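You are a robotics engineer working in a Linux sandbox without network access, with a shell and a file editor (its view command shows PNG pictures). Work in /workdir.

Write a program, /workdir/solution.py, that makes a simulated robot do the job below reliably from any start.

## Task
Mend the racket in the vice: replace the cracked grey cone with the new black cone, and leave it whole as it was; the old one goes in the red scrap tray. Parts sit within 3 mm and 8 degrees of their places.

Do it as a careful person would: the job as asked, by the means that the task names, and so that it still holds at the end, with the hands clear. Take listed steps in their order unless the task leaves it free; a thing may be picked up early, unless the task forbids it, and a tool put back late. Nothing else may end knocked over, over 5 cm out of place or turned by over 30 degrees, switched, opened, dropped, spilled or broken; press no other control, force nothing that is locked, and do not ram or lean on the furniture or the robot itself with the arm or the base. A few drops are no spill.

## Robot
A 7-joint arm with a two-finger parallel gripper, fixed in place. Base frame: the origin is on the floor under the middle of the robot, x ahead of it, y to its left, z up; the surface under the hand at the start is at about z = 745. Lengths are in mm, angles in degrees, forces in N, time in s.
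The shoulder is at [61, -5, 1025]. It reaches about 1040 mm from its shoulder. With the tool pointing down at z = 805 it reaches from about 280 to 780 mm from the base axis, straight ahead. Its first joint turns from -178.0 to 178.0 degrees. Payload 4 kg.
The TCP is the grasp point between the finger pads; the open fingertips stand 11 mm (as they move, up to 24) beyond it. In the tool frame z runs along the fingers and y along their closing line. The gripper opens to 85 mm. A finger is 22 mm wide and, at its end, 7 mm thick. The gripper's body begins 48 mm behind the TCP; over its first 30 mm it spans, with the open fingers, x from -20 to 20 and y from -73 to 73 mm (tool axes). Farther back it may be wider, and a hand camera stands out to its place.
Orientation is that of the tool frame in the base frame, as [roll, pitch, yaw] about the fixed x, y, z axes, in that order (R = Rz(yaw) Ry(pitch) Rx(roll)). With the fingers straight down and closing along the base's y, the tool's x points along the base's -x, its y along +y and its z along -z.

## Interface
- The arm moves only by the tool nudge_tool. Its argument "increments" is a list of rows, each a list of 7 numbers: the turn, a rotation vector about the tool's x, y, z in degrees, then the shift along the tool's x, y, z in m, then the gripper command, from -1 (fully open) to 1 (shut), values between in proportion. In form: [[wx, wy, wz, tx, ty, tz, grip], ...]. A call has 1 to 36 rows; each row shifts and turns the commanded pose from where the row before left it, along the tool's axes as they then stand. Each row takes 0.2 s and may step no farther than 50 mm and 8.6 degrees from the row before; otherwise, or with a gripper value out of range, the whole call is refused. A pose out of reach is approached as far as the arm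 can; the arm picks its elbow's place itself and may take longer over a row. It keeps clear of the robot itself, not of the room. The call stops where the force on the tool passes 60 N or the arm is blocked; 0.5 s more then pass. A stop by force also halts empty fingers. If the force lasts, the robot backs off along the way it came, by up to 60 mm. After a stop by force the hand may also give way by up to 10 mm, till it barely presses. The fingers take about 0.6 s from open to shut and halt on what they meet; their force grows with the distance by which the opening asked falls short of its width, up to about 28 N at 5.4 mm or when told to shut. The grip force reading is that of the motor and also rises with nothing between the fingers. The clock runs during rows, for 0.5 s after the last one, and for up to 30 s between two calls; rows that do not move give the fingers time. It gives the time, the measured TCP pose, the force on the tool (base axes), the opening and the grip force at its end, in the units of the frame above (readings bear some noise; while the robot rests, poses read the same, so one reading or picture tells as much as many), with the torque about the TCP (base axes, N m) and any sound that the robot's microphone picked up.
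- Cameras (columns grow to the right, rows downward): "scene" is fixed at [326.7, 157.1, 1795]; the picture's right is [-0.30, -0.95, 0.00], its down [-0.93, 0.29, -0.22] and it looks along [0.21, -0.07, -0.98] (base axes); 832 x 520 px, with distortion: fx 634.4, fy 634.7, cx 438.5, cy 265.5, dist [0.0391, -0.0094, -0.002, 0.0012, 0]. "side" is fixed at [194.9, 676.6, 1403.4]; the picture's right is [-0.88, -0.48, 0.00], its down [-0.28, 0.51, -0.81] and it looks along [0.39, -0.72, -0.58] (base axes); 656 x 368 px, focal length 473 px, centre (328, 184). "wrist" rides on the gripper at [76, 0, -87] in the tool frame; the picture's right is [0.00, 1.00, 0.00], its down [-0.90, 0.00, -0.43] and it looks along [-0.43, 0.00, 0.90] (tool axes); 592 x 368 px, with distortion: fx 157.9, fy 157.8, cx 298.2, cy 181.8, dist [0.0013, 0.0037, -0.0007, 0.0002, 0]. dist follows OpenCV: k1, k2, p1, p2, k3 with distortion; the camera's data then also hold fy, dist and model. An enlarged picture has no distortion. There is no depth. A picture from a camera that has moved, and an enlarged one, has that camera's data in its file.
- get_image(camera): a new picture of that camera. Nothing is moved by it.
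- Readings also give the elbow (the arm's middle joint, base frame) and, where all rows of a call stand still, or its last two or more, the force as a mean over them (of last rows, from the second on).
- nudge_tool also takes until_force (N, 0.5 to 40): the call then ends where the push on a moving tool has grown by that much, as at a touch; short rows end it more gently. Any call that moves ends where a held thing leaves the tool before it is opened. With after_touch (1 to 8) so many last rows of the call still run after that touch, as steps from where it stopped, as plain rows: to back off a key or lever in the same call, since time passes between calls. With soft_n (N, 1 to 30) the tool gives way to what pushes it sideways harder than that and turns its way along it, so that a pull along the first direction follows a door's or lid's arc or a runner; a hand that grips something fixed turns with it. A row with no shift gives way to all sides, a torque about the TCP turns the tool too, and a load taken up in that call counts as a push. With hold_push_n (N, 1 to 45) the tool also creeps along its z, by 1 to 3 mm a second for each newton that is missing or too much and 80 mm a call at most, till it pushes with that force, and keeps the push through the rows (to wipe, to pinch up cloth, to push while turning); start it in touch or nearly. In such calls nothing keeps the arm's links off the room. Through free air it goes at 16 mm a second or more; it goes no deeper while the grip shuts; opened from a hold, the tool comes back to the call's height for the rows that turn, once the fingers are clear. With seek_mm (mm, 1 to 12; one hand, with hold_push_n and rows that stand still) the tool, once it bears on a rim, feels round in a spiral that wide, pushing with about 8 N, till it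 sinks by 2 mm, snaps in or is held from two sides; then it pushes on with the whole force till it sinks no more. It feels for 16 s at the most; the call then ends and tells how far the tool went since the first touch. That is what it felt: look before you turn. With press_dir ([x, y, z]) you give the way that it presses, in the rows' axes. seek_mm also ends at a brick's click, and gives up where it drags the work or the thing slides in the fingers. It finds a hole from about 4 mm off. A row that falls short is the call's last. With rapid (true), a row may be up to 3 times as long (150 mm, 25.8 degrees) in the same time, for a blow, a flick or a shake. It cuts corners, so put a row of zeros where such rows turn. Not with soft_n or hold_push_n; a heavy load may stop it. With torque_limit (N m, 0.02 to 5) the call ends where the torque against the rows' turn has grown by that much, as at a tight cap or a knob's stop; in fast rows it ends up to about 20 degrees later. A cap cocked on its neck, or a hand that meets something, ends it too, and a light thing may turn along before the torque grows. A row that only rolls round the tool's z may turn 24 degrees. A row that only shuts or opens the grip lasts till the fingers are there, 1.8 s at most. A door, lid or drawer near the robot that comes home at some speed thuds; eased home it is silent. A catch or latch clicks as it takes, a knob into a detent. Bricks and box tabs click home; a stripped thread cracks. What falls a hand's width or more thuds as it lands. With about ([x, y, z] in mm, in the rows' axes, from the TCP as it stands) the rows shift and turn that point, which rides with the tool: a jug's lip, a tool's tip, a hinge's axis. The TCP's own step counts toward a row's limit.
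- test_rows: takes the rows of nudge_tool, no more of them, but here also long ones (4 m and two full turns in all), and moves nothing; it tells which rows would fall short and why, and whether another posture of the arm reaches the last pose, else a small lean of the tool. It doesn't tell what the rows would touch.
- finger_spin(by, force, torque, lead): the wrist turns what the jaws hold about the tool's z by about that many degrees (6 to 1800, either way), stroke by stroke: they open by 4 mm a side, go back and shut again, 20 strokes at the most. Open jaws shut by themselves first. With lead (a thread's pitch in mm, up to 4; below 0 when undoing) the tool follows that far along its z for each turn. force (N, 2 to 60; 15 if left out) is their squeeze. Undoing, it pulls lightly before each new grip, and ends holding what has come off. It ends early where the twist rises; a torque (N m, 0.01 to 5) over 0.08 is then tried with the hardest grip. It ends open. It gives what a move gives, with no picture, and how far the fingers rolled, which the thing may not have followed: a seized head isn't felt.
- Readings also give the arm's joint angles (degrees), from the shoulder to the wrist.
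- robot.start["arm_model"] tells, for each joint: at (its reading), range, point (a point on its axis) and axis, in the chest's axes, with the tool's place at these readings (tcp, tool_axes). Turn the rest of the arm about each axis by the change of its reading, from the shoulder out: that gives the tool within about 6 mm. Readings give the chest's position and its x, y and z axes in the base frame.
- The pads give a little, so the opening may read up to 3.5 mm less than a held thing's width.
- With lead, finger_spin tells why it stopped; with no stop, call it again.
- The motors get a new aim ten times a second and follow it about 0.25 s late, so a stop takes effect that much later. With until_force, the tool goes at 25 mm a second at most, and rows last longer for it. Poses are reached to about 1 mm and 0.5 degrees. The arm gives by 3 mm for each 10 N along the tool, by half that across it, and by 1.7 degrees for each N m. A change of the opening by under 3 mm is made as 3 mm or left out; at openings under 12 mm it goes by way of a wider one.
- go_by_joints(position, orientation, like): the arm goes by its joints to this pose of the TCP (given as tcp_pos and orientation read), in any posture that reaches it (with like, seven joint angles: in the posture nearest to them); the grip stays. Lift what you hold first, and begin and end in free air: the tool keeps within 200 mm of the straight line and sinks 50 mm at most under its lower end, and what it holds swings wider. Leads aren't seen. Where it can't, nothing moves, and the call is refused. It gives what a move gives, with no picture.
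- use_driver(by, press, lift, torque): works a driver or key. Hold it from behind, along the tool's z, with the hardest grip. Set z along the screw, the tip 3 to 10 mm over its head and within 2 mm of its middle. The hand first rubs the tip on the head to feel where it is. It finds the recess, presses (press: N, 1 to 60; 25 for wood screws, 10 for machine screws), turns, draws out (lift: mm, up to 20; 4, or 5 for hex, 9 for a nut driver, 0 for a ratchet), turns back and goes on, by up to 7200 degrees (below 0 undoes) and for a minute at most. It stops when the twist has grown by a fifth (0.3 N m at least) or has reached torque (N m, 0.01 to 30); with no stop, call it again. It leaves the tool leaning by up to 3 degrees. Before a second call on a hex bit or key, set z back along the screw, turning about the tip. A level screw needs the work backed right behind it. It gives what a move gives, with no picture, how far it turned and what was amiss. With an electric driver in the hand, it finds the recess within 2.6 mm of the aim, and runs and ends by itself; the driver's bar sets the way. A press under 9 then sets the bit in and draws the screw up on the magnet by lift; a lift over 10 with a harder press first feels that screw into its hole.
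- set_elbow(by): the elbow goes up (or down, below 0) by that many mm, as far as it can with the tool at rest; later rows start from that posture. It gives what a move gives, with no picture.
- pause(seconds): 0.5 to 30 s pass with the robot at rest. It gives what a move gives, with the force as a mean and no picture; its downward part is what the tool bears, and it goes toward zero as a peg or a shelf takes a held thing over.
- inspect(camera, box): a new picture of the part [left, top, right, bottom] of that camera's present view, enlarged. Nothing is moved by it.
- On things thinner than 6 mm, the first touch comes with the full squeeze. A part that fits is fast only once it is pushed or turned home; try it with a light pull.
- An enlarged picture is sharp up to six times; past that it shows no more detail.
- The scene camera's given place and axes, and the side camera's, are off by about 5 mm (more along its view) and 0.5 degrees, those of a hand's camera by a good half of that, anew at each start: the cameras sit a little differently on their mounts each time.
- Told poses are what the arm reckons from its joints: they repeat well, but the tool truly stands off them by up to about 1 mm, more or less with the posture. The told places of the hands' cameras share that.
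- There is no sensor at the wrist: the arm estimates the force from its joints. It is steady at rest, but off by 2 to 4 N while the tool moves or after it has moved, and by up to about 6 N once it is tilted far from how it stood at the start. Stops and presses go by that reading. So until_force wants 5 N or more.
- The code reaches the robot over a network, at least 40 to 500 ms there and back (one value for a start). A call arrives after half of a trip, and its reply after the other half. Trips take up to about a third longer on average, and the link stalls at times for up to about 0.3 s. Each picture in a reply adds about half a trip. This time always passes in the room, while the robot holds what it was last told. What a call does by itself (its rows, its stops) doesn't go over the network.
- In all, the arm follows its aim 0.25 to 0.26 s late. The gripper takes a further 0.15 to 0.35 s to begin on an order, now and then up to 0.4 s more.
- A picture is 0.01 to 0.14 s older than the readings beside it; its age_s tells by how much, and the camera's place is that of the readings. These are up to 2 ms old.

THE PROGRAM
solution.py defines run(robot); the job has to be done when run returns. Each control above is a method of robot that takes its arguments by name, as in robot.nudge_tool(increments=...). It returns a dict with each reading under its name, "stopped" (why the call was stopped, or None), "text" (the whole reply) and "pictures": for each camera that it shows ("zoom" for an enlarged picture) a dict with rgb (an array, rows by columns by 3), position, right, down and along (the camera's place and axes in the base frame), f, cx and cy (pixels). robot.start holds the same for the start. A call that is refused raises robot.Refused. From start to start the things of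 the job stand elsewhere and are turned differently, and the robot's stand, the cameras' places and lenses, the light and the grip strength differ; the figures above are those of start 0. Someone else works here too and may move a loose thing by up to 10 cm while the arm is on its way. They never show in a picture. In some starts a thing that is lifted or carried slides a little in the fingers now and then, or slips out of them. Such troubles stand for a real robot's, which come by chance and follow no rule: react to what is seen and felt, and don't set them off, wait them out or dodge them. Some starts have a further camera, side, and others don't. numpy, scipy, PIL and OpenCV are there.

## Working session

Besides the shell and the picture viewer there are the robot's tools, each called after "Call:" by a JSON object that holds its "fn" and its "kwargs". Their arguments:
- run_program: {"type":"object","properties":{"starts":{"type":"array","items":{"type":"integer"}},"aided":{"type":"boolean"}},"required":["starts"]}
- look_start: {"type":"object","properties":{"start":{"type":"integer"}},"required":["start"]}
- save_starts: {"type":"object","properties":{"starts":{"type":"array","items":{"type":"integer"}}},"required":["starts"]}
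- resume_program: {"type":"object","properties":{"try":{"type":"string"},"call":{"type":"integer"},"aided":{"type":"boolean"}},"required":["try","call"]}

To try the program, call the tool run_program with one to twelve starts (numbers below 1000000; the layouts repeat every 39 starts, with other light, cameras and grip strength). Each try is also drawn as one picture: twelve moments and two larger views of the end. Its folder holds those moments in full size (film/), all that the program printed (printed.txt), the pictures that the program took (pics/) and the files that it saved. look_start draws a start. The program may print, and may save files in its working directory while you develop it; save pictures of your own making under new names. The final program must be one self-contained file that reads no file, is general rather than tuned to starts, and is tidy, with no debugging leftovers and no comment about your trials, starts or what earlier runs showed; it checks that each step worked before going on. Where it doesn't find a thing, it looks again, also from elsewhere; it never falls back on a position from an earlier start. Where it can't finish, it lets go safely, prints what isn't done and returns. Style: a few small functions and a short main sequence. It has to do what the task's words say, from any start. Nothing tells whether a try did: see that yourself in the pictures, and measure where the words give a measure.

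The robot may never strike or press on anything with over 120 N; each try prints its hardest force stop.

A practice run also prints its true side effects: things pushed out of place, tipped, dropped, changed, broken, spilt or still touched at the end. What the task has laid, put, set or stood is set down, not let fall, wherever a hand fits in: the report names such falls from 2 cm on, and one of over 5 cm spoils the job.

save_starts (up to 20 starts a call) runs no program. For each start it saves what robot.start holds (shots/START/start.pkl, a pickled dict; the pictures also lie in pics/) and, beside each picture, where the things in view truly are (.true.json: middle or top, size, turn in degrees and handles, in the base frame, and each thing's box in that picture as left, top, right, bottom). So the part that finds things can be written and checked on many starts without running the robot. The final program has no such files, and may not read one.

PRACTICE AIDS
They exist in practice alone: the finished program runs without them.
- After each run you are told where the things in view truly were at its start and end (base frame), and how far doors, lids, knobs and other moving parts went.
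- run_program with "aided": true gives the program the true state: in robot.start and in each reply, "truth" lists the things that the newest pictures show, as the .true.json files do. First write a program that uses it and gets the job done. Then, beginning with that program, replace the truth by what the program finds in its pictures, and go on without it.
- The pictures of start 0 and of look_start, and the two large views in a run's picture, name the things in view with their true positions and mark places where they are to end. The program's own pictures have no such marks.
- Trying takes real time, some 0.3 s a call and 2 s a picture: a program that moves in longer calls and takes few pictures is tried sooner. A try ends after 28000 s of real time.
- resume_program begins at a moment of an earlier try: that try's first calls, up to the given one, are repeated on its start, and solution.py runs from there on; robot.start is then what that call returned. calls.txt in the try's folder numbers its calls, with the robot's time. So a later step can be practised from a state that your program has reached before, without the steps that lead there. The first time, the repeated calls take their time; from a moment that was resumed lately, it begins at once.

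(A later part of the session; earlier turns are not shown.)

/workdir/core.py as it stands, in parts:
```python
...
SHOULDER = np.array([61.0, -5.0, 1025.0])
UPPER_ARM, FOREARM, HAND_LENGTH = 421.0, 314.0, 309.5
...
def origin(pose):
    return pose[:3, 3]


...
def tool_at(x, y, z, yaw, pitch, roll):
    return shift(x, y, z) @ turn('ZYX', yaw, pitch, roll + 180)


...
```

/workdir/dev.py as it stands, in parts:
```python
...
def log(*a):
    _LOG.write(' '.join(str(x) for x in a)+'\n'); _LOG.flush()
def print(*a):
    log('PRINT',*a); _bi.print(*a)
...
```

```bash
cd /workdir; cat dev.py; cat devx.py; ls runs; cat runs/010_start69/log.txt | cut -c1-220 | tail -120
```

```text
# ======== development wrapper ========
import pickle as _pk, builtins as _bi, traceback as _tb, time as _tm
np.set_printoptions(precision=1,suppress=True,linewidth=200)
_LOG=open('log.txt','w')
def log(*a):
    _LOG.write(' '.join(str(x) for x in a)+'\n'); _LOG.flush()
def print(*a):
    log('PRINT',*a); _bi.print(*a)
_N=[0]; _J=[None]; _calls=[0]
def _caller(k=2):
    import sys
    f=sys._getframe(k); out=[]
    while f and len(out)<3:
        n=f.f_code.co_name
        if n not in('move','place','_w','_move','<listcomp>','<genexpr>','persist'): out.append(n)
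        f=f.f_back
    return '<'.join(out)
_om=Arm.move
def _move(self,goal,step=30,**g):
    r=_om(self,goal,step,**g); t=self.reading
    ex=[l for l in t['text'].split('\n') if not l.startswith(('clock','tcp_pos','orient','wrist_f','ft_t','opening','gripper_f','joint','elbow','chest','mean f'))]
    log(f"  mv {_caller():28s} t={t['clock']:.0f} c={coordinates(self.tool)} e={origin(self.tool-goal)} F={t['wrist_force']} op={t['opening']} j6,7={t['joint angles'][5:]}",(t['stopped'] or '')[:90],[e for e in ex if e!=t['stopped']] or '')
    return r
Arm.move=_move
_oj=Arm.set_jaws
def _jaws(self,o):
    _oj(self,o); log(f"  jaws {o:.0f} -> {self.opening} gf={self.reading['gripper_force']} F={self.reading['wrist_force']}")
Arm.set_jaws=_jaws
_ov=View.__init__
def _vi(self,picture,eye_error=np.zeros(3)):
    _ov(self,picture,eye_error); self.raw=picture; self.err=np.array(eye_error); self.name='start'
View.__init__=_vi
_ol=Arm.look
def _look(self,*a,**k):
    v=_ol(self,*a,**k); _N[0]+=1; v.name='%03d_%s'%(_N[0],_caller().split('<')[0])
    cv2.imwrite(v.name+'.png',v.raw['rgb'][...,::-1]); b=_J[0].bench
    _pk.dump(dict(pic={k:x for k,x in v.raw.items() if k!='rgb'},tool=self.tool,err=v.err,args=a,shaft=b.shaft,tray=b.tray,where={p.name:m for p,m in b.where.items()}),open(v.name+'.pkl','wb'))
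    log('  look',v.name); return v
Arm.look=_look
_of=fit; _depth=[0]
def _desc(m): return f"{origin(m)} h={bearing(m[:3,0]):.1f} p={np.degrees(np.arcsin(np.clip(m[2,0],-1,1))):.1f}"
def fit(views,model,pivot,span,local=np.eye(4),*a,**k):
    m,s=_of(views,model,pivot,span,local,*a,**k)
    if not _depth[0]: log(f'  fit {_caller():28s} {_desc(m)} score={s:.2f} d={origin(inv(pivot@local)@m)}')
    return m,s
_or=fit_resting
def fit_resting(view,*a):
    _depth[0]=1; m,s=_or(view,*a); _depth[0]=0
    log(f'  rest {_caller():28s} {_desc(m)} score={s:.2f}'); return m,s
_op=Job.persist
def _persist(self,step,*parts):
    log('==',step.__name__,*[p.name for p in parts],'cpu %.0f'%_tm.process_time()); return _op(self,step,*parts)
Job.persist=_persist
_oi=Job.__init__
def _ji(self,robot):
    _oi(self,robot); _J[0]=self
Job.__init__=_ji
_ob=Bench.best_spot
def _bs(self,part,grip,spots,enough):
    m,r=_ob(self,part,grip,spots,enough)
    if m is not None: log(f'  spot {_caller():28s} {_desc(m)} room={r:.1f}')
    return m,r
Bench.best_spot=_bs
_run=run
def run(robot):
    try: _run(robot)
    except Exception:
        log(_tb.format_exc()); raise
    finally:
        log('exits',np.array(_J[0].exits).round(1).tolist(),'cpu %.0f'%_tm.process_time())
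_os=Job.scrap
def scrap(self,part):
    _os(self,part)
    for v in self.survey(): pass
Job.scrap=scrap
002_start1
004_start0
005_start0
006_start0
007_start12
007_start16
007_start2
007_start22
007_start28
007_start7
008_start118
008_start159
008_start199
008_start244
008_start287
008_start329
008_start370
008_start411
008_start453
008_start495
008_start537
008_start577
009_start39
009_start75
010_start40
010_start43
010_start48
010_start49
010_start50
010_start54
010_start58
010_start59
010_start63
010_start69
010_start70
010_start72
  rest see_tray<check_tray<scrap    [641.  384.4 745. ] h=127.2 p=0.0 score=0.48
  spot lay<scrap<scrap              [613.2 421.7 761.5] h=-54.0 p=0.0 room=7.4
  mv travel<lay<scrap             t=158 c=[635.6 393.9 873.3 -39.9  14.9   0.6] e=[ 3.8 -3.   0.6] F=[1.4, 2.3, 0.3] op=24.8 j6,7=[105.5, -71.2]  ['out of reach, approached as far as the arm can: row 8 (row 8: joint 4 at
  mv travel<lay<scrap             t=159 c=[634.  392.5 871.1 -36.4  15.1   1. ] e=[ 2.2 -4.4 51.7] F=[0.1, 2.4, 1.4] op=24.8 j6,7=[105.6, -67.4]  ['out of reach, approached as far as the arm can: row 1 (row 1: joint 4 at
  mv lay<scrap<scrap              t=161 c=[632.2 391.6 868.6 -33.2  14.8   1.3] e=[ 0.4 -5.3 95.2] F=[1.9, 1.6, 2.1] op=24.8 j6,7=[106.5, -64.8]  ['out of reach, approached as far as the arm can: row 1 (row 1: joint 4 at
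PRINT scrap: the cracked cone met something on its way down
  spot lay<let_go<_persist          [405.8 262.4 757.5] h=90.0 p=0.0 room=36.2
  mv travel<lay<let_go            t=164 c=[405.3 292.8 868.7 -89.7  15.3   0.2] e=[-0.  -0.6  0.1] F=[0.7, 1.4, 1.5] op=24.8 j6,7=[44.0, -85.1]  
  mv travel<lay<let_go            t=165 c=[405.9 293.  815.7 -90.1  15.7   0. ] e=[ 0.6 -0.4  0.3] F=[0.2, 0.1, 0.8] op=24.8 j6,7=[37.0, -76.7]  
  mv lay<let_go<_persist          t=168 c=[406.  293.7 771.4 -90.2  15.7   0. ] e=[0.7 0.3 2. ] F=[0.2, 1.4, 6.3] op=24.8 j6,7=[31.0, -69.2]  
  jaws 41 -> 41.2 gf=0.1 F=[-0.2, 1.5, 3.8]
  mv release<lay<let_go           t=171 c=[406.  293.6 814.9 -90.2  15.7   0. ] e=[0.7 0.2 0.5] F=[-0.2, 0.2, 0.9] op=41.2 j6,7=[36.6, -76.8]  
  mv travel<hover<confirm         t=172 c=[405.1 293.2 844.7 -90.1  15.7   0. ] e=[-0.3 -0.2 -0.4] F=[0.7, 0.4, 0.2] op=40.7 j6,7=[40.5, -81.7]  
  look 022_see_part
  rest see_part<confirm<locate      [406.3 263.3 757.5] h=89.8 p=0.0 score=0.38
  spot best_roll<room<roomiest      [406.3 263.3 757.5] h=89.8 p=0.0 room=35.1
  spot room<roomiest<take           [639.7 385.3 761.5] h=126.0 p=0.0 room=5.7
  spot best_roll<take<scrap         [406.3 263.3 757.5] h=89.8 p=0.0 room=35.1
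  jaws 41 -> 40.7 gf=0.1 F=[0.8, 0.4, 0.3]
  mv travel<pick<take             t=175 c=[407.2 293.1 817.3 -90.2  15.2   0. ] e=[ 0.8 -0.1  0.4] F=[0.3, 1.5, 1.4] op=41.2 j6,7=[38.0, -77.4]  
  mv pick<take<scrap              t=177 c=[407.2 292.9 772.2 -90.2  15.2   0. ] e=[ 0.8 -0.3  0.3] F=[-0.3, -0.4, 0.5] op=40.7 j6,7=[31.9, -69.7]  
  jaws 0 -> 24.8 gf=36.3 F=[-0.5, -0.4, 0.4]
  mv travel<hover<check_tray      t=180 c=[406.2 292.9 873.1 -90.2  15.1   0. ] e=[-0.3 -0.2  0.5] F=[0.0, -0.2, 0.2] op=24.8 j6,7=[44.9, -86.4]  
  mv travel<hover<check_tray      t=183 c=[641.  394.2 872.8 -89.7  14.9  -0.1] e=[0.  0.2 0.2] F=[-0.4, 0.5, 1.1] op=24.8 j6,7=[75.0, -102.8]  
  look 023_see_tray
  rest see_tray<check_tray<scrap    [640.6 384.5 745. ] h=127.1 p=0.0 score=0.47
  spot lay<scrap<scrap              [612.9 421.8 761.5] h=-54.0 p=0.0 room=7.4
  mv travel<lay<scrap             t=188 c=[636.4 394.1 871.7 -41.3  14.7   0.3] e=[ 5.9 -3.5 -0.9] F=[1.7, 1.4, 0.6] op=24.8 j6,7=[105.5, -72.4]  ['out of reach, approached as far as the arm can: row 8 (row 8: joint 4 at
  mv travel<lay<scrap             t=189 c=[634.6 393.  871.3 -37.6  14.6   0.7] e=[ 4.1 -4.6 50.4] F=[0.0, 0.9, 0.4] op=24.8 j6,7=[105.9, -68.9]  ['out of reach, approached as far as the arm can: row 1 (row 1: joint 4 at
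  mv lay<scrap<scrap              t=190 c=[633.1 392.4 868.7 -34.3  14.5   1.1] e=[ 2.6 -5.2 93.8] F=[1.1, 1.6, 1.4] op=24.8 j6,7=[106.1, -65.6]  ['out of reach, approached as far as the arm can: row 1 (row 1: joint 4 at
PRINT scrap: the cracked cone met something on its way down
  spot lay<let_go<_persist          [405.8 262.4 757.5] h=90.0 p=0.0 room=35.8
  mv travel<lay<let_go            t=194 c=[405.2 292.1 868.9 -89.9  15.2   0.2] e=[-0.6 -0.2  0.2] F=[0.6, 0.4, 1.3] op=24.8 j6,7=[48.4, -79.5]  
  mv travel<lay<let_go            t=195 c=[405.8 292.1 816.8 -89.9  15.3   0.1] e=[ 0.  -0.2 -0.1] F=[0.0, 1.9, 1.8] op=24.8 j6,7=[43.2, -70.5]  
  mv lay<let_go<_persist          t=198 c=[406.1 292.2 771.8 -89.8  15.3   0.1] e=[ 0.3 -0.1  0.9] F=[1.1, 1.7, 4.6] op=24.8 j6,7=[38.4, -62.6]  
  jaws 41 -> 41.2 gf=0.1 F=[0.3, 0.4, 2.0]
  mv release<lay<let_go           t=201 c=[405.2 291.8 816.4 -89.9  14.9   0.1] e=[-0.6 -0.5  0.5] F=[0.5, 0.8, 1.5] op=41.2 j6,7=[42.7, -71.3]  
  mv travel<hover<confirm         t=202 c=[405.7 292.2 845.3 -89.9  15.    0.1] e=[ 0.  -0.   0.2] F=[0.3, 0.3, 1.1] op=41.2 j6,7=[45.9, -76.3]  
  mv travel<hover<confirm         t=202 c=[405.4 295.2 845.1 -89.9  14.9   0.1] e=[-0.4  0.6  0. ] F=[1.2, -0.4, 0.4] op=41.2 j6,7=[46.0, -76.7]  
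  look 024_see_part
  rest see_part<confirm<locate      [405.8 262.5 757.5] h=89.9 p=0.0 score=0.40
  spot best_roll<room<roomiest      [405.8 262.5 757.5] h=89.9 p=0.0 room=35.7
  spot room<roomiest<take           [639.4 385.4 761.5] h=126.0 p=0.0 room=5.8
  spot best_roll<take<scrap         [405.8 262.5 757.5] h=89.9 p=0.0 room=35.7
  jaws 41 -> 41.2 gf=0.1 F=[1.1, -0.4, 0.5]
  mv travel<pick<take             t=205 c=[406.3 292.4 845.6 -89.9  15.    0.1] e=[0.5 0.  0.5] F=[0.0, 0.7, 0.5] op=41.2 j6,7=[46.0, -76.3]  
  mv travel<pick<take             t=206 c=[406.1 292.5 817.3 -89.9  14.9  -0. ] e=[0.3 0.1 0.4] F=[0.0, 1.1, 2.5] op=41.2 j6,7=[42.7, -71.9]  
  mv pick<take<scrap              t=208 c=[405.4 292.3 772.2 -90.   14.9  -0. ] e=[-0.4 -0.1  0.3] F=[-0.1, 0.1, 2.0] op=41.2 j6,7=[38.3, -63.6]  
  jaws 0 -> 25.2 gf=36.6 F=[-0.1, 0.1, 2.0]
  mv travel<hover<check_tray      t=211 c=[405.  291.5 873.1 -89.9  14.9  -0. ] e=[-0.8 -0.9  0.5] F=[-0.4, 1.0, 0.4] op=25.2 j6,7=[49.0, -80.7]  
  mv travel<hover<check_tray      t=214 c=[640.7 393.1 871.8 -90.   15.   -0. ] e=[ 0.1 -1.  -0.8] F=[0.2, 0.0, 1.1] op=24.8 j6,7=[77.6, -99.7]  
  look 025_see_tray
  rest see_tray<check_tray<scrap    [640.8 384.4 745. ] h=127.1 p=0.0 score=0.48
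  spot lay<scrap<scrap              [613.1 421.8 761.5] h=-54.0 p=0.0 room=7.4
  mv travel<lay<scrap             t=219 c=[637.  393.3 871.9 -41.4  15.2   0.4] e=[ 6.3 -4.3 -0.6] F=[1.0, 2.1, 1.6] op=24.8 j6,7=[105.7, -72.2]  ['out of reach, approached as far as the arm can: row 8 (row 8: joint 4 at
  mv travel<lay<scrap             t=220 c=[634.3 392.3 871.3 -37.8  15.    0.7] e=[ 3.6 -5.3 50.4] F=[0.2, 0.7, 0.5] op=24.8 j6,7=[106.1, -68.8]  ['out of reach, approached as far as the arm can: row 1 (row 1: joint 4 at
  mv lay<scrap<scrap              t=222 c=[633.4 391.5 868.3 -34.6  14.6   1. ] e=[ 2.7 -6.1 93.4] F=[1.5, 2.0, 0.4] op=24.8 j6,7=[106.0, -65.4]  ['out of reach, approached as far as the arm can: row 1 (row 1: joint 4 at
PRINT scrap: the cracked cone met something on its way down
  spot lay<let_go<_persist          [405.8 262.4 757.5] h=90.0 p=0.0 room=35.8
  mv travel<lay<let_go            t=225 c=[405.1 291.3 868.5 -89.8  15.1  -0.1] e=[-0.7 -1.   0.2] F=[0.7, 0.7, 1.5] op=24.8 j6,7=[53.5, -74.7]  
  mv travel<lay<let_go            t=226 c=[405.6 292.1 817.5 -89.7  15.2  -0.2] e=[-0.2 -0.2  0.6] F=[-0.4, -0.4, 2.1] op=24.8 j6,7=[49.1, -66.5]  
  mv lay<let_go<_persist          t=229 c=[405.5 291.8 771.2 -89.8  15.2  -0.1] e=[-0.3 -0.5  0.3] F=[0.7, -0.1, 0.9] op=24.8 j6,7=[44.9, -59.0]  
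  jaws 41 -> 40.7 gf=0.1 F=[0.7, -0.1, 1.0]
  mv release<lay<let_go           t=232 c=[405.4 291.7 816.5 -89.7  15.2  -0.1] e=[-0.3 -0.5  0.5] F=[-0.7, 0.9, -0.2] op=40.7 j6,7=[49.0, -66.2]  
  mv travel<hover<confirm         t=233 c=[405.8 291.6 845.9 -89.8  15.2  -0. ] e=[ 0.1 -0.5  0.8] F=[0.4, 0.9, 1.6] op=40.7 j6,7=[51.4, -70.9]  
  mv travel<hover<confirm         t=234 c=[406.  293.9 845.8 -89.7  15.1  -0.1] e=[ 0.2 -0.7  0.7] F=[-0.4, 0.6, 0.9] op=40.7 j6,7=[51.6, -71.4]  
  look 026_see_part
  rest see_part<confirm<locate      [406.1 263.3 757.5] h=91.1 p=0.0 score=0.38
  spot best_roll<room<roomiest      [406.1 263.3 757.5] h=91.1 p=0.0 room=35.7
  spot room<roomiest<take           [639.6 385.4 761.5] h=126.0 p=0.0 room=5.7
  spot best_roll<take<scrap         [406.1 263.3 757.5] h=91.1 p=0.0 room=35.7
  jaws 41 -> 40.7 gf=0.1 F=[-0.4, 0.6, 0.9]
  mv travel<pick<take             t=236 c=[405.9 293.4 845.8 -88.9  15.1  -0.1] e=[0.3 0.3 0.6] F=[-0.2, -0.3, 2.3] op=40.7 j6,7=[51.8, -70.6]  
  mv travel<pick<take             t=237 c=[405.8 292.8 816.3 -88.9  15.1  -0.1] e=[ 0.2 -0.3 -0.6] F=[0.6, 0.6, 1.8] op=40.7 j6,7=[48.8, -66.2]  
  mv pick<take<scrap              t=240 c=[405.2 293.4 772.4 -89.   15.1  -0.1] e=[-0.4  0.3  0.5] F=[-1.0, 0.2, 2.2] op=40.7 j6,7=[45.7, -58.7]  
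  jaws 0 -> 25.2 gf=37.4 F=[-0.8, 0.3, 2.1]
  mv travel<hover<check_tray      t=243 c=[405.5 292.8 873.5 -88.9  15.1  -0.1] e=[-0.  -0.4  0.9] F=[-0.2, 0.5, 0.1] op=25.2 j6,7=[54.2, -75.1]  
  mv travel<hover<check_tray      t=245 c=[641.2 394.3 872.3 -90.   15.   -0.3] e=[ 0.4  0.2 -0.3] F=[-1.3, -0.7, 1.3] op=25.2 j6,7=[80.5, -98.3]  
  look 027_see_tray
  rest see_tray<check_tray<scrap    [641.3 384.5 745. ] h=127.1 p=0.0 score=0.48
  spot lay<scrap<scrap              [613.6 421.8 761.5] h=-54.0 p=0.0 room=7.4
  mv travel<lay<scrap             t=250 c=[636.7 394.  872.2 -41.4  15.1   0.4] e=[ 5.5 -3.6 -0.3] F=[1.1, 1.8, -0.1] op=25.2 j6,7=[106.0, -72.7]  ['out of reach, approached as far as the arm can: row 8 (row 8: joint 4 a
  mv travel<lay<scrap             t=252 c=[634.7 393.2 870.7 -37.7  14.7   0.7] e=[ 3.5 -4.4 49.8] F=[0.2, 1.0, 1.5] op=25.2 j6,7=[106.1, -68.7]  ['out of reach, approached as far as the arm can: row 1 (row 1: joint 4 at
  mv lay<scrap<scrap              t=253 c=[632.6 392.6 868.6 -34.4  14.5   1. ] e=[ 1.4 -5.  93.7] F=[-0.6, 0.8, 1.8] op=25.2 j6,7=[106.5, -65.7]  ['out of reach, approached as far as the arm can: row 1 (row 1: joint 4 a
PRINT scrap: the cracked cone met something on its way down
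  spot lay<let_go<_persist          [405.8 262.4 757.5] h=90.0 p=0.0 room=35.8
  mv travel<lay<let_go            t=256 c=[405.9 292.  868.5 -89.8  15.2   0.2] e=[ 0.1 -0.3 -0.1] F=[1.1, -0.5, 1.4] op=25.2 j6,7=[57.2, -71.4]  
  mv travel<lay<let_go            t=258 c=[406.3 291.3 816.  -89.8  15.1  -0.1] e=[ 0.5 -1.  -0.9] F=[-0.5, -0.6, 2.4] op=25.2 j6,7=[53.2, -63.8]  
  mv lay<let_go<_persist          t=260 c=[406.3 291.3 772.  -89.8  15.1  -0. ] e=[ 0.5 -1.   1.1] F=[-1.1, -0.1, 6.2] op=24.8 j6,7=[49.6, -57.2]  
  jaws 41 -> 41.2 gf=0.1 F=[-0.8, 0.3, 3.1]
  mv release<lay<let_go           t=263 c=[406.1 290.9 815.6 -89.8  15.1  -0. ] e=[ 0.3 -1.4 -0.3] F=[-1.9, 0.2, 0.4] op=41.2 j6,7=[52.9, -63.6]  
  mv travel<hover<confirm         t=264 c=[406.6 291.6 845.5 -89.8  15.1  -0. ] e=[ 0.8 -0.5  0.4] F=[-0.1, 0.7, 0.2] op=41.2 j6,7=[55.1, -68.3]  
  mv travel<hover<confirm         t=265 c=[405.7 293.9 845.1 -89.8  15.1  -0. ] e=[-0.1 -0.7  0. ] F=[0.5, -1.0, 0.8] op=41.2 j6,7=[55.1, -68.7]  
  look 028_see_part
  rest see_part<confirm<locate      [406.4 261.3 757.5] h=89.8 p=0.0 score=0.39
  spot best_roll<room<roomiest      [406.4 261.3 757.5] h=89.8 p=0.0 room=35.0
  spot room<roomiest<take           [640.1 385.4 761.5] h=126.0 p=0.0 room=5.8
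  spot best_roll<take<scrap         [406.4 261.3 757.5] h=89.8 p=0.0 room=35.0
  jaws 41 -> 41.2 gf=0.0 F=[0.4, -1.1, 0.8]
  mv travel<pick<take             t=268 c=[406.6 290.8 845.3 -90.3  15.1   0. ] e=[ 0.1 -0.4  0.2] F=[-0.4, 0.7, 1.5] op=41.2 j6,7=[55.0, -68.6]  
  mv travel<pick<take             t=269 c=[406.7 290.5 815.9 -90.3  15.   -0.1] e=[ 0.2 -0.7 -1. ] F=[-0.7, -0.5, 2.5] op=41.2 j6,7=[52.4, -64.5]  
  mv pick<take<scrap              t=271 c=[407.  291.5 771.8 -90.3  15.1  -0.1] e=[ 0.5  0.3 -0.1] F=[0.1, -0.1, 2.3] op=41.2 j6,7=[49.6, -57.6]  
  jaws 0 -> 25.2 gf=37.1 F=[0.0, -0.1, 2.4]
  mv travel<hover<check_tray      t=274 c=[406.3 291.5 873.4 -90.3  15.    0. ] e=[-0.3  0.2  0.8] F=[0.9, 0.2, 0.7] op=25.2 j6,7=[57.5, -72.9]  
  mv travel<hover<check_tray      t=276 c=[642.  394.  871.4 -90.3  15.   -0.2] e=[ 0.7 -0.1 -1.2] F=[-0.3, -0.7, 1.1] op=25.2 j6,7=[81.6, -97.5]  
  look 029_see_tray
  rest see_tray<check_tray<scrap    [640.6 384.4 745. ] h=127.1 p=0.0 score=0.47
  spot lay<scrap<scrap              [612.9 421.7 761.5] h=-54.0 p=0.0 room=7.4
  mv travel<lay<scrap             t=281 c=[636.7 393.7 871.4 -41.5  14.9   0.3] e=[ 6.2 -3.9 -1. ] F=[0.3, -0.2, 0.3] op=25.2 j6,7=[105.9, -72.3]  ['out of reach, approached as far as the arm can: row 8 (row 8: joint 4 a
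  mv travel<lay<scrap             t=283 c=[634.7 392.5 870.3 -37.8  14.7   0.6] e=[ 4.2 -5.1 49.4] F=[1.3, 1.4, 0.1] op=25.2 j6,7=[106.3, -68.8]  ['out of reach, approached as far as the arm can: row 1 (row 1: joint 4 at
  mv lay<scrap<scrap              t=284 c=[633.3 391.6 867.6 -34.5  14.5   1. ] e=[ 2.8 -6.  92.7] F=[0.4, 1.8, 1.5] op=25.2 j6,7=[106.6, -65.7]  ['out of reach, approached as far as the arm can: row 1 (row 1: joint 4 at
PRINT scrap: the cracked cone met something on its way down
  spot lay<let_go<_persist          [405.8 262.4 757.5] h=90.0 p=0.0 room=35.8
  mv travel<lay<let_go            t=287 c=[405.4 292.2 868.  -90.   15.    0.1] e=[-0.4 -0.1  0.4] F=[0.8, 1.0, 0.4] op=25.2 j6,7=[61.7, -68.8]  
  mv travel<lay<let_go            t=288 c=[406.4 291.8 817.6 -90.   15.    0. ] e=[ 0.6 -0.5  0.7] F=[-1.1, 0.7, 2.0] op=25.2 j6,7=[57.3, -62.2]  
  mv lay<let_go<_persist          t=292 c=[405.8 292.1 771.7 -89.9  15.    0. ] e=[ 0.  -0.2  0.8] F=[-0.4, 0.0, 3.4] op=25.2 j6,7=[54.7, -55.8]  
  jaws 41 -> 41.2 gf=0.0 F=[-0.6, 0.4, 2.1]
  mv release<lay<let_go           t=294 c=[406.  291.9 816.7 -89.9  15.    0. ] e=[ 0.2 -0.4  0.7] F=[0.2, 0.4, 0.2] op=41.2 j6,7=[57.7, -61.9]  
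PRINT Stopped: the cracked cone met something on its way down. Not done: scrap cracked cone, mount new cone, mount collar, mount handle, mount balance ring, mount butt cap, inspect
exits [[-1.0, 1.6], [-0.5, 1.4], [-0.9, 0.9], [-0.9, 2.1], [-0.6, 2.9]] cpu 21
```

```bash
cd /workdir; sed -n 352,602p core.py
```

```text
def fit_resting(view, model, rests, place, reach):
    """Best pose, and its score, of a thing that rests in one of these ways within reach of a place."""
    edges, rough = view.edges([2.5]), []
    sparse = model[:, ::model.shape[1] // 150 + 1]
    ticks = np.linspace(-reach, reach, 21)
    spots = np.array([shift(*place + (x, y, 0)) for x, y in product(ticks, ticks)])
    for rest in rests:
        scores = view.agreement(edges, sparse, spots @ rest)
        rough.append((scores.max(), spots[scores.argmax()], rest))
    rough.sort(key=lambda found: -found[0])
    return max((fit([view], model, spot, [5, 5, 0, 0, 0, 10], rest) for _, spot, rest in rough[:6]),
               key=lambda found: found[1])


# ---------------------------------------------------------------- the arm

class Arm:
    """Moves to tool poses and takes pictures with the hand's camera."""

    def __init__(self, robot):
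        self.robot, self.reading = robot, robot.start
        self.aim, self.jaws, self.snapped = self.tool, -1.0, False
        self.camera = View(robot.start['pictures']['wrist'])
        self.to_camera = self.tool
        self.eye_error = np.zeros(3)

    @property
    def tool(self):
        return shift(*self.reading['tcp_pos']) @ turn('xyz', *self.reading['orientation'])

    @property
    def opening(self):
        return self.reading['opening']

    def swing(self, goal):
        """Go by joints into a posture that leaves the wrist room both ways."""
        x, y, z, yaw, pitch, roll = coordinates(goal).tolist()
        base = float(bearing(origin(goal) - SHOULDER))
        self.reading = self.robot.go_by_joints(position=[x, y, z], orientation=[roll + 180, pitch, yaw],
                                               like=[base, 35, 0, 75, 0, 70, yaw - base])
        self.aim = goal

    def move(self, goal, step=30, **guard):
        """Go straight to goal; False if the move was stopped on its way."""
        path = between(self.aim, goal, step)
        steps = [inv(a) @ b for a, b in zip(path, path[1:])]
        rows = [np.r_[Rotation.from_matrix(s[:3, :3]).as_rotvec(degrees=True), origin(s) / 1000,
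                      self.jaws].tolist() for s in steps]
        for first in range(0, len(rows), 36):
            self.reading = self.robot.nudge_tool(increments=rows[first:first + 36], **guard)
            self.snapped |= 'snap' in self.reading['text']
            if self.reading['stopped']:
                goal = min(between(self.aim, goal, 0.5), key=lambda pose: apart(pose, self.tool))
                break
        # Rows add up from the robot's last aim, which is not told: keep the estimate of it from drifting.
        trust = 1.0 if apart(goal, self.tool) > 3.5 else 0.15
        free = self.reading['stopped'] or norm(self.reading['wrist_force']) < 4
        self.aim = tool_at(*coordinates(goal) + trust * bool(free) * (coordinates(self.tool) - coordinates(goal)))
        return not self.reading['stopped']

    def set_jaws(self, opening):
        self.jaws = float(np.clip(1 - 2 * opening / 85, -1, 1))
        self.reading = self.robot.nudge_tool(increments=[[0.0] * 6 + [self.jaws]] * 2)

    def pixel(self, place):
        """Where the hand's camera shows a place, and how many pixels a millimetre takes there."""
        seen = self.to_camera @ inv(self.tool) @ shift(*place)
        return self.camera.project([(0, 0, 0)], seen)[0], self.camera.focal / norm(origin(seen - self.camera.pose))

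    def look(self, place=None, radius=60):
        """Picture of the whole view, or enlarged to show that radius around a place."""
        half = middle = np.array(self.camera.rgb.shape[1::-1]) / 2
        if place is not None:
            pixel, scale = self.pixel(place)
            size, half = 2 * half, half * np.clip(radius * scale / half[1], 1 / 6, 1)
            middle = np.clip([pixel.real, pixel.imag], half, size - half)
        reply = self.robot.inspect(camera='wrist', box=np.r_[middle - half, middle + half].astype(int).tolist())
        return View(reply['pictures']['zoom'], self.eye_error)


# ---------------------------------------------------------------- the bench

def roomiest(options, room, enough):
    """The first option with enough room, or else the one with the most; and its room."""
    best = None, -np.inf
    for option in options:
        best = max(best, (option, room(option)), key=lambda pair: pair[1])
        if best[1] >= enough:
            break
    return best


class Bench:
    """Where things are believed to be, and what room they leave for the hand."""

    def __init__(self):
        self.shaft = self.tray = None
        self.where = {}

    def along(self, x, y=0.0, z=0.0):
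        """A pose in the shaft's frame, with y counted toward the robot."""
        return self.shaft @ shift(x, y * np.sign(inv(self.shaft)[1, 3]), z)

    def heading(self):
        return bearing(self.shaft[:3, 0])

    def middle(self, part):
        return origin(self.where[part] @ part.middle)

    def on_shaft(self, part):
        x, y, z = origin(inv(self.shaft) @ self.where[part])
        return x < TIP and np.hypot(y, z) < 12

    def in_tray(self, place):
        if self.tray is None:
            return False
        x, y, _ = apply(inv(self.tray), place[None])[0]
        return abs(x) < TRAY_LENGTH / 2 and abs(y) < TRAY_WIDTH / 2

    def ground(self, place):
        return np.r_[place[:2], TABLE + TRAY_FLOOR * self.in_tray(place)]

    def things(self, without=None):
        """Poses and boxes of the fixture, the parts and the tray's walls."""
        found = [(self.shaft, box) for box in FIXTURE]
        found += [(pose, part.box) for part, pose in self.where.items() if part is not without]
        return found + [(self.tray, wall) for wall in TRAY_WALLS if self.tray is not None]

    def leaflet(self):
        """Boxes that step back like the leaflet, as near behind racket and tray as it could stand."""
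        back = origin(self.along(0, -1) - self.shaft)
        rim = [] if self.tray is None else (apply(self.tray, TRAY_OUTLINE[0]) - origin(self.shaft)) @ back
        foot = max([55, *rim]) + 5
        return [(self.along(100, -foot - rise / 2 - 100, rise - 25), [(-500, 500), (-100, 100), (-35, 35)])
                for rise in (0, 70, 140, 210)]

    def room(self, points, without=None):
        """The least gap that points leave to the obstacles when they come down from above."""
        if self.shaft is None:
            return np.inf
        gaps = []
        for pose, box in self.things(without) + self.leaflet():
            low, high = np.transpose(box)
            level = apply(pose, (low + high)[None] / 2)[0, 2]
            local = apply(inv(pose), np.maximum(points, (-np.inf, -np.inf, level)))
            gaps.append(np.maximum(low - local, local - high).max(axis=1).min())
        return min(gaps)

    def room_to_hold(self, part, pose, grip):
        tool = pose @ grip.tool
        if not (reachable(tool) and reachable(shift(z=50) @ tool)):
            return -np.inf
        hand = apply(tool, hand_points(grip.width + SPREAD))
        if hand[:, 2].min() < TABLE:
            return -np.inf
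        return self.room(np.vstack([hand, apply(pose, part.outline[0, ::4])]), part)

    def table_spots(self, part):
        """Poses for a part on the table before the shaft's end, the nearest first."""
        offsets = sorted(product(range(-90, 200, 35), range(100, 290, 35)), key=norm)
        return [shift(*self.ground(origin(self.along(TIP + x, y)))) @ turn('Z', self.heading()) @ part.lying
                for x, y in offsets]

    def tray_spots(self, part):
        """Poses for a part in the tray, the most central first."""
        offsets = sorted(product(range(-32, 33, 8), range(-24, 25, 8)), key=norm)
        return [shift(*origin(self.tray @ shift(x, y, TRAY_FLOOR))) @ turn('Z', self.heading() + swing) @ part.lying
                for x, y in offsets for swing in sorted(range(-180, 180, 18), key=abs)]

    def best_spot(self, part, grip, spots, enough):
        return roomiest(spots, lambda spot: self.room_to_hold(part, spot, grip), enough)

    def best_roll(self, part, grip):
        """Of the eight poses that are alike for the part, the one that suits this grip."""
        return self.best_spot(part, grip, [self.where[part] @ turn('X', 45 * k) for k in range(8)], np.inf)

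    def strays(self, view, without):
        """Places at which the picture shows edges that nothing known accounts for."""
        busy = np.uint8(norm(view.hide(self.things(without)).edges([1]), axis=2) > 0.35)
        blobs = view.blobs(cv2.morphologyEx(busy, cv2.MORPH_CLOSE, np.ones((7, 7))), TABLE + 12)
        return [place for place, area in blobs if 250 < area < 8000 and self.room(place[None], without) > -8]


# ---------------------------------------------------------------- the job

class Job:
    """The steps of the repair. Each raises Mishap where it finds that it has not worked."""

    def __init__(self, robot):
        self.arm, self.bench = Arm(robot), Bench()
        self.held = self.grip = None
        self.seated = set()
        self.exits = []

    # Moving

    def move(self, goal, step=30, **guard):
        arrived = self.arm.move(goal, step, **guard)
        if self.held:
            part = self.held
            self.bench.where[part] = self.arm.tool @ inv(self.grip.tool)
            if self.arm.opening < self.grip.width - 6:
                self.held = None
                raise Mishap(f'the {part.name} slipped out of the fingers')
        return arrived

    def place(self, pose, step=30, **guard):
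        """Move the held part to a pose."""
        return self.move(pose @ self.grip.tool, step, **guard)

    def travel(self, goal):
        """Go up, across and down, no higher than the things on the way ask for."""
        body = hand_points(self.arm.opening)
        if self.held:
            body = np.vstack([body, apply(inv(self.grip.tool), self.held.outline[0, ::4])])
        ends = self.arm.aim, goal
        for height in max(end[2, 3] for end in ends) + np.arange(0, 200, 15):
            raised = [shift(z=height - end[2, 3]) @ end for end in ends]
            sweep = np.vstack([apply(pose, body) for pose in between(*raised, 20)])
            if sweep[:, 2].min() > TABLE + 38 and self.bench.room(sweep, self.held) > 8:
                break
        for waypoint in raised + [goal]:
            if apart(waypoint, self.arm.aim) > 1.5 and not (self.move(waypoint) or self.move(waypoint, 10)):
                raise Mishap('the arm could not go where it should')

    def hover(self, place, heading):
        """Take the camera over a place, if it can so that it looks toward heading."""
        inward = (SHOULDER - place) * (1, 1, 0) / norm((SHOULDER - place)[:2])
        poses = [pointing_down(place + inward * back + (0, 0, height), way) @ shift(-10)
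                 for way in (heading, self.bench.heading(), 150) for back in (0, 40, 80, 130) for height in (85, 120)]
        body = hand_points(self.arm.opening)
        pose, room = roomiest(filter(reachable, poses), lambda pose: self.bench.room(apply(pose, body), self.held), 15)
        if room < 5:
            raise Mishap('a thing lies where the camera cannot get')
        self.travel(pose)

    # Finding

    def survey(self):
        """Pictures of the table from one high place after another."""
        for x, y, heading in LOOKOUTS:
            self.travel(pointing_down((x, y, TABLE + 335), heading, 0))
            yield self.arm.look()

    def calibrate(self):
        """Learn where the camera truly sits from a picture of the open fingers over bare table."""
        for x, y in ((60, 130), (120, 200), (0, 200)):
            self.travel(pointing_down(origin(self.bench.along(TIP + x, y, 150)), self.bench.heading(), 0))
            view = self.arm.look(origin(self.arm.tool), 55)
            fingers, score = fit([view], FINGER_OUTLINE, self.arm.tool, [10, 10, 12, 0, 0, 1.2])
            if score > 2 * GOOD_FIT:
```

```bash
cd /workdir; grep -h -m2 "out of reach" runs/010_start69/log.txt | cut -c1-900; for s in 70 72; do echo == $s; grep -B6 -A1 "PRINT" runs/010_start$s/log.txt | cut -c1-420; done; grep -l "out of reach" runs/0{09,10}*/log.txt
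```

```text
  mv travel<survey<find_tray      t=24 c=[ 643.1  384.2 1057.1  -89.9   15.1    0.2] e=[ -1.5  -0.7 -22.9] F=[0.7, 0.4, 0.1] op=85.3 j6,7=[108.0, -122.4]  ['out of reach, approached as far as the arm can: row 7 (row 7: joint 4 at its end (1 is at the shoulder); short by 23.0 mm and 0.0 degrees)']
  mv travel<lay<scrap             t=158 c=[635.6 393.9 873.3 -39.9  14.9   0.6] e=[ 3.8 -3.   0.6] F=[1.4, 2.3, 0.3] op=24.8 j6,7=[105.5, -71.2]  ['out of reach, approached as far as the arm can: row 8 (row 8: joint 4 at its end (1 is at the shoulder); short by 2.0 mm and 4.0 degrees)']
== 70
  look 021_see_tray
  rest see_tray<check_tray<scrap    [ 714.5 -124.7  745. ] h=52.8 p=0.0 score=0.43
  spot lay<scrap<scrap              [712.9 -91.  761.5] h=-89.9 p=0.0 room=0.1
  mv travel<lay<scrap             t=154 c=[ 712.8 -113.8  873.2  -54.6   14.9    0.3] e=[0.2 7.8 0.5] F=[-0.4, -1.5, 0.5] op=25.2 j6,7=[111.6, -42.9]  ['out of reach, approached as far as the arm can: row 6 (row 6: joint 4 at its end (1 is at the shoulder); short by 1.0 mm and 5.0 degrees)']
  mv travel<lay<scrap             t=155 c=[ 711.5 -113.9  871.8  -52.3   14.8    0.4] e=[-1.1  7.7 50.5] F=[-0.5, -1.2, 0.2] op=25.2 j6,7=[112.2, -40.7]  ['out of reach, approached as far as the arm can: row 1 (row 1: joint 4 at its end (1 is at the shoulder); short by 2.0 mm and 5.0 degrees)']
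  mv lay<scrap<scrap              t=159 c=[ 709.6 -113.8  867.1  -46.9   14.6    0.6] e=[-3.   7.8 91.8] F=[0.4, -1.3, 0.6] op=25.2 j6,7=[112.1, -35.5]  ['out of reach, approached as far as the arm can: row 2 (row 2: joint 4 at its end (1 is at the shoulder); short by 4.0 mm and 6.0 degrees)']
PRINT scrap: the cracked cone met something on its way down
  spot lay<let_go<_persist          [490.9  86.5 757.5] h=90.1 p=0.0 room=35.2
--
  look 042_view_racket
  mv travel<view_racket<inspect   t=401 c=[696.6  34.4 896.2 -90.   14.7  -0. ] e=[0.6 0.1 0.4] F=[-2.1, -0.6, 1.3] op=46.0 j6,7=[76.4, -81.1]  
  look 043_view_racket
  fit inspect<_persist<run         [ 696.6 -191.   805.6] h=90.1 p=0.0 score=0.28 d=[-1.8 -0.3 -0.2]
  fit inspect<_persist<run         [ 696.2 -146.6  805.4] h=90.1 p=0.0 score=0.29 d=[-2.4 -0.  -0.4]
  fit inspect<_persist<run         [ 696.4 -133.7  807.3] h=90.1 p=0.0 score=0.30 d=[-3.5 -0.2  1.5]
PRINT inspect: the handle is not seen in its place
  jaws 62 -> 62.0 gf=0.0 F=[-1.4, -0.5, 1.6]
--
  look 046_view_racket
  fit inspect<_persist<run         [ 696.8 -189.5  805.7] h=90.1 p=0.0 score=0.28 d=[-0.3 -0.5 -0.1]
  fit inspect<_persist<run         [ 696.4 -145.2  805.6] h=90.1 p=0.0 score=0.30 d=[-1.  -0.2 -0.2]
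  fit inspect<_persist<run         [ 696.5 -132.2  807.1] h=90.1 p=0.0 score=0.30 d=[-2.  -0.3  1.3]
  fit inspect<_persist<run         [696.2  -1.5 807.3] h=90.1 p=0.0 score=0.23 d=[-1.6 -0.1  1.5]
  fit inspect<_persist<run         [695.9  10.3 805.7] h=90.1 p=0.0 score=0.32 d=[-0.   0.1 -0.1]
PRINT The racket is mended and the cracked cone is in the tray.
exits [[1.0, -0.5], [-0.2, 0.1], [0.7, -0.7], [0.0, -0.1], [-0.4, 1.0]] cpu 30
== 72
  look 021_see_tray
  rest see_tray<check_tray<scrap    [718.6 211.3 745. ] h=4.9 p=0.0 score=0.37
  spot lay<scrap<scrap              [703.1 240.  761.5] h=-72.1 p=0.0 room=8.8
  mv travel<lay<scrap             t=172 c=[712.3 217.1 872.7 -48.   14.5   0.4] e=[-0.   5.4  0. ] F=[0.3, 1.2, -0.6] op=24.8 j6,7=[107.4, -63.5]  ['out of reach, approached as far as the arm can: row 7 (row 7: joint 4 at its end (1 is at the shoulder); short by 2.0 mm and 4.0 degrees)']
  mv travel<lay<scrap             t=174 c=[710.8 216.6 871.1 -44.5  14.6   1. ] e=[-1.5  4.9 50.9] F=[0.7, 0.6, -1.1] op=24.8 j6,7=[106.9, -59.6]  ['out of reach, approached as far as the arm can: row 1 (row 1: joint 4 at its end (1 is at the shoulder); short by 2.0 mm and 3.0 degrees)']
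  mv lay<scrap<scrap              t=175 c=[708.9 215.9 868.9 -41.6  14.5   1.1] e=[-3.4  4.2 94.7] F=[0.5, 0.5, 0.8] op=24.8 j6,7=[108.1, -57.5]  ['out of reach, approached as far as the arm can: row 1 (row 1: joint 4 at its end (1 is at the shoulder); short by 2.0 mm and 3.0 degrees)']
PRINT scrap: the cracked cone met something on its way down
  spot lay<let_go<_persist          [455.8  97.4 757.5] h=89.9 p=0.0 room=38.1
--
  look 044_view_racket
  fit inspect<_persist<run         [695.2 -37.8 804.8] h=89.9 p=0.0 score=0.26 d=[ 1.2  0.4 -0.5]
  fit inspect<_persist<run         [695.6   5.3 806.7] h=89.9 p=0.0 score=0.28 d=[-0.7  0.1  1.5]
  fit inspect<_persist<run         [695.7  19.3 806.8] h=89.9 p=0.0 score=0.24 d=[-0.7  0.   1.5]
  fit inspect<_persist<run         [695.1 150.8 803.9] h=89.9 p=0.0 score=0.20 d=[ 0.5  0.8 -1.4]
  fit inspect<_persist<run         [695.9 160.2 806.7] h=89.9 p=0.0 score=0.36 d=[-0.3  0.   1.4]
PRINT The racket is mended and the cracked cone is in the tray.
exits [[0.3, 0.6], [-0.2, 1.0], [-0.6, 0.4], [0.3, -0.1], [0.3, 1.3]] cpu 16
runs/010_start49/log.txt
runs/010_start58/log.txt
runs/010_start69/log.txt
runs/010_start70/log.txt
runs/010_start72/log.txt
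```

```bash
cd /workdir; cat > t5.py <<'E'
import re,glob,numpy as np
from core import *
rows=[]
for f in glob.glob('runs/0[01]*/log.txt'):
    for l in open(f):
        m=re.search(r'c=\[([^\]]*)\]',l)
        if not m or 'mv' not in l: continue
        c=np.array(m.group(1).split(),float)
        if len(c)!=6: continue
        t=tool_at(*c); w=origin(t)-HAND_LENGTH*t[:3,2]-SHOULDER
        rows.append((norm(w),'out of reach' in l,f,l[:200]))
o=sorted(r[0] for r in rows if r[1]); print(np.round(o,1))
k=sorted(r[0] for r in rows if not r[1]); print(np.round(k[-20:],1), np.round(k[:10],1))
for r in rows:
    if r[1] and ('49' in r[2] or '58' in r[2]): print(r)
E
python3 t5.py; grep -h "out of reach" runs/010_start{49,58}/log.txt | cut -c1-400; grep -h "==\|PRINT\|exits" runs/010_start{40,43,48,49,50,54,58,59,63}/log.txt | grep -v "^==" 
```

```text
[732.9 733.1 733.2 733.4 734.9 735.2 735.2 735.6 735.7 736.3 736.4 736.4
 736.5 736.5 736.5 736.6 736.6 736.6 736.6 736.6 736.7 736.7 736.8 736.8
 736.9]
[711.4 711.9 712.  713.3 714.6 716.7 723.  727.  727.3 728.  728.  729.5
 731.2 732.3 732.5 733.7 733.8 734.1 734.3 735.7] [305.  306.  311.1 338.5 338.7 338.8 339.9 347.  347.6 347.9]
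(np.float64(735.6166918728746), True, 'runs/010_start49/log.txt', "  mv travel<hover<check_tray      t=211 c=[672.7 196.4 872.4  32.6  14.8   0. ] e=[-1.9 -7.7 -0.2] F=[0.2, 1.1, 1.7] op=41.0 j6,7=[114.5, 12.8]  ['out of reach, approached as far as the arm can: row 1")
(np.float64(735.6871678495431), True, 'runs/010_start58/log.txt', "  mv travel<survey<find_tray      t=26 c=[ 694.9  331.1 1001.6  -90.2   14.9    0.3] e=[ -1.1  -1.2 -78.4] F=[0.0, 1.0, -0.8] op=85.2 j6,7=[104.7, -115.9]  ['out of reach, approached as far as the arm")
  mv travel<hover<check_tray      t=211 c=[672.7 196.4 872.4  32.6  14.8   0. ] e=[-1.9 -7.7 -0.2] F=[0.2, 1.1, 1.7] op=41.0 j6,7=[114.5, 12.8]  ['out of reach, approached as far as the arm can: row 19 (row 19: joint 4 at its end (1 is at the shoulder); short by 2.0 mm and 4.0 degrees)']
  mv travel<survey<find_tray      t=26 c=[ 694.9  331.1 1001.6  -90.2   14.9    0.3] e=[ -1.1  -1.2 -78.4] F=[0.0, 1.0, -0.8] op=85.2 j6,7=[104.7, -115.9]  ['out of reach, approached as far as the arm can: row 5 (row 5: joint 4 at its end (1 is at the shoulder); short by 26.0 mm and 0.0 degrees)']
PRINT The racket is mended and the cracked cone is in the tray.
exits [[-0.6, 0.0], [-0.3, -0.4], [0.3, 0.1], [-0.3, 0.1], [-0.6, 0.9]] cpu 15
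PRINT The racket is mended and the cracked cone is in the tray.
exits [[-0.0, 0.6], [0.1, 1.1], [0.3, 0.8], [-0.4, -0.0], [0.3, 0.4]] cpu 16
PRINT The racket is mended and the cracked cone is in the tray.
exits [[-0.4, -0.5], [-0.1, -0.4], [0.0, -0.2], [-0.0, -0.1], [0.5, 0.4]] cpu 15
PRINT The racket is mended and the cracked cone is in the tray.
exits [[-1.2, 1.3], [-0.3, 0.8], [0.2, 0.2], [0.3, -0.3], [0.2, 0.5]] cpu 17
PRINT The racket is mended and the cracked cone is in the tray.
exits [[0.3, -0.2], [-0.5, 1.3], [0.0, 1.3], [-0.0, 0.7], [0.5, 1.2]] cpu 15
PRINT The racket is mended and the cracked cone is in the tray.
exits [[-0.1, 0.2], [-0.5, 0.7], [0.3, 1.2], [-0.5, 1.1], [-1.4, 2.3]] cpu 13
PRINT The racket is mended and the cracked cone is in the tray.
exits [[1.0, -0.1], [0.1, 0.5], [0.4, -0.0], [1.1, 0.1], [0.3, 1.1]] cpu 11
PRINT The racket is mended and the cracked cone is in the tray.
exits [[-1.0, -0.7], [-0.3, -0.1], [-0.1, -0.4], [-0.7, -0.4], [-0.2, -0.1]] cpu 12
PRINT The racket is mended and the cracked cone is in the tray.
exits [[0.3, 0.0], [0.6, 0.7], [-0.5, -0.0], [0.3, 0.2], [0.6, 0.2]] cpu 14
```

```bash
cd /workdir; sed -n 318,352p core.py; for s in 40 43 48 49 50 54 58 59 63 70 72; do echo "$s: enter moves $(grep -c 'mv enter' runs/010_start$s/log.txt) rest $(grep -c ' rest ' runs/010_start$s/log.txt) looks $(grep -c ' look ' runs/010_start$s/log.txt) $(grep 'spot lay<scrap' runs/010_start$s/log.txt | tr '\n' ' ' | tr -s ' ')"; done
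```

```text
    free = span > 0
    fields = [view.edges(blurs) for view in views]

    def poses(values):
        steps = np.zeros((values.shape[1], 6))
        steps[:, free] = values.T
        moves = np.tile(np.eye(4), (len(steps), 1, 1))
        moves[:, :3, 3] = steps[:, :3]
        moves[:, :3, :3] = Rotation.from_rotvec(steps[:, 3:], degrees=True).as_matrix()
        return pivot @ moves @ local

    def cost(values):
        return -sum(view.agreement(field, model, poses(values)) for view, field in zip(views, fields))

    result = differential_evolution(cost, list(zip(-span[free], span[free])), strategy='randtobest1bin',
                                    maxiter=60, popsize=14, tol=1e-3, recombination=0.9, seed=0,
                                    polish=False, init='sobol', updating='deferred', vectorized=True)
    best = poses(result.x[:, None])
    return best[0], np.mean([view.agreement(view.edges([1]), model, best) for view in views])


def guess_shaft(view):
    """Rough shaft pose from the blue collar and the orange handle behind it, or None."""
    masks = view.colours()
    middles = np.linspace(HANDLE.seat + 10, RING.seat - 10, 12)[:, None] * (1, 0, 0)
    poses = np.array([shift(*place) @ turn('Z', heading) @ inv(shift(COLLAR.seat) @ COLLAR.middle)
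                      for place, area in view.blobs(masks['blue'], TABLE + SHAFT_HEIGHT) if area > 100
                      for heading in range(0, 360, 2)])
    if not len(poses):
        return None
    cover = sample(cv2.GaussianBlur(masks['orange'], (0, 0), 2), view.project(middles, poses)).mean(axis=1)
    return poses[cover.argmax()] if cover.max() > 0.5 else None


def fit_resting(view, model, rests, place, reach):
40: enter moves 15 rest 17 looks 42  spot lay<scrap<scrap [571. 194.1 761.5] h=-18.0 p=0.0 room=10.5 
43: enter moves 15 rest 23 looks 49  spot lay<scrap<scrap [582.8 423.5 761.5] h=72.1 p=0.0 room=11.5 
48: enter moves 15 rest 17 looks 42  spot lay<scrap<scrap [576.2 202.6 761.5] h=-18.0 p=0.0 room=6.0 
49: enter moves 15 rest 22 looks 48  spot lay<scrap<scrap [645.7 198.5 761.5] h=-17.9 p=0.0 room=10.2 
50: enter moves 15 rest 16 looks 41  spot lay<scrap<scrap [634.6 128.6 761.5] h=-18.1 p=0.0 room=2.0 
54: enter moves 15 rest 19 looks 44  spot lay<scrap<scrap [535.7 -14.6 761.5] h=90.0 p=0.0 room=13.2 
58: enter moves 15 rest 17 looks 42  spot lay<scrap<scrap [583.3 142.5 761.5] h=90.0 p=0.0 room=14.1 
59: enter moves 15 rest 17 looks 42  spot lay<scrap<scrap [642.3 139.4 761.5] h=-17.9 p=0.0 room=15.3 
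63: enter moves 15 rest 17 looks 42  spot lay<scrap<scrap [688. 131.5 761.5] h=36.0 p=0.0 room=9.7 
70: enter moves 15 rest 18 looks 46  spot lay<scrap<scrap [712.9 -91. 761.5] h=-89.9 p=0.0 room=0.1 spot lay<scrap<scrap [ 754.7 -128.7 761.5] h=-179.9 p=0.0 room=3.5 
72: enter moves 15 rest 19 looks 44  spot lay<scrap<scrap [703.1 240. 761.5] h=-72.1 p=0.0 room=8.8 spot lay<scrap<scrap [706.2 185. 761.5] h=53.9 p=0.0 room=8.8 
```

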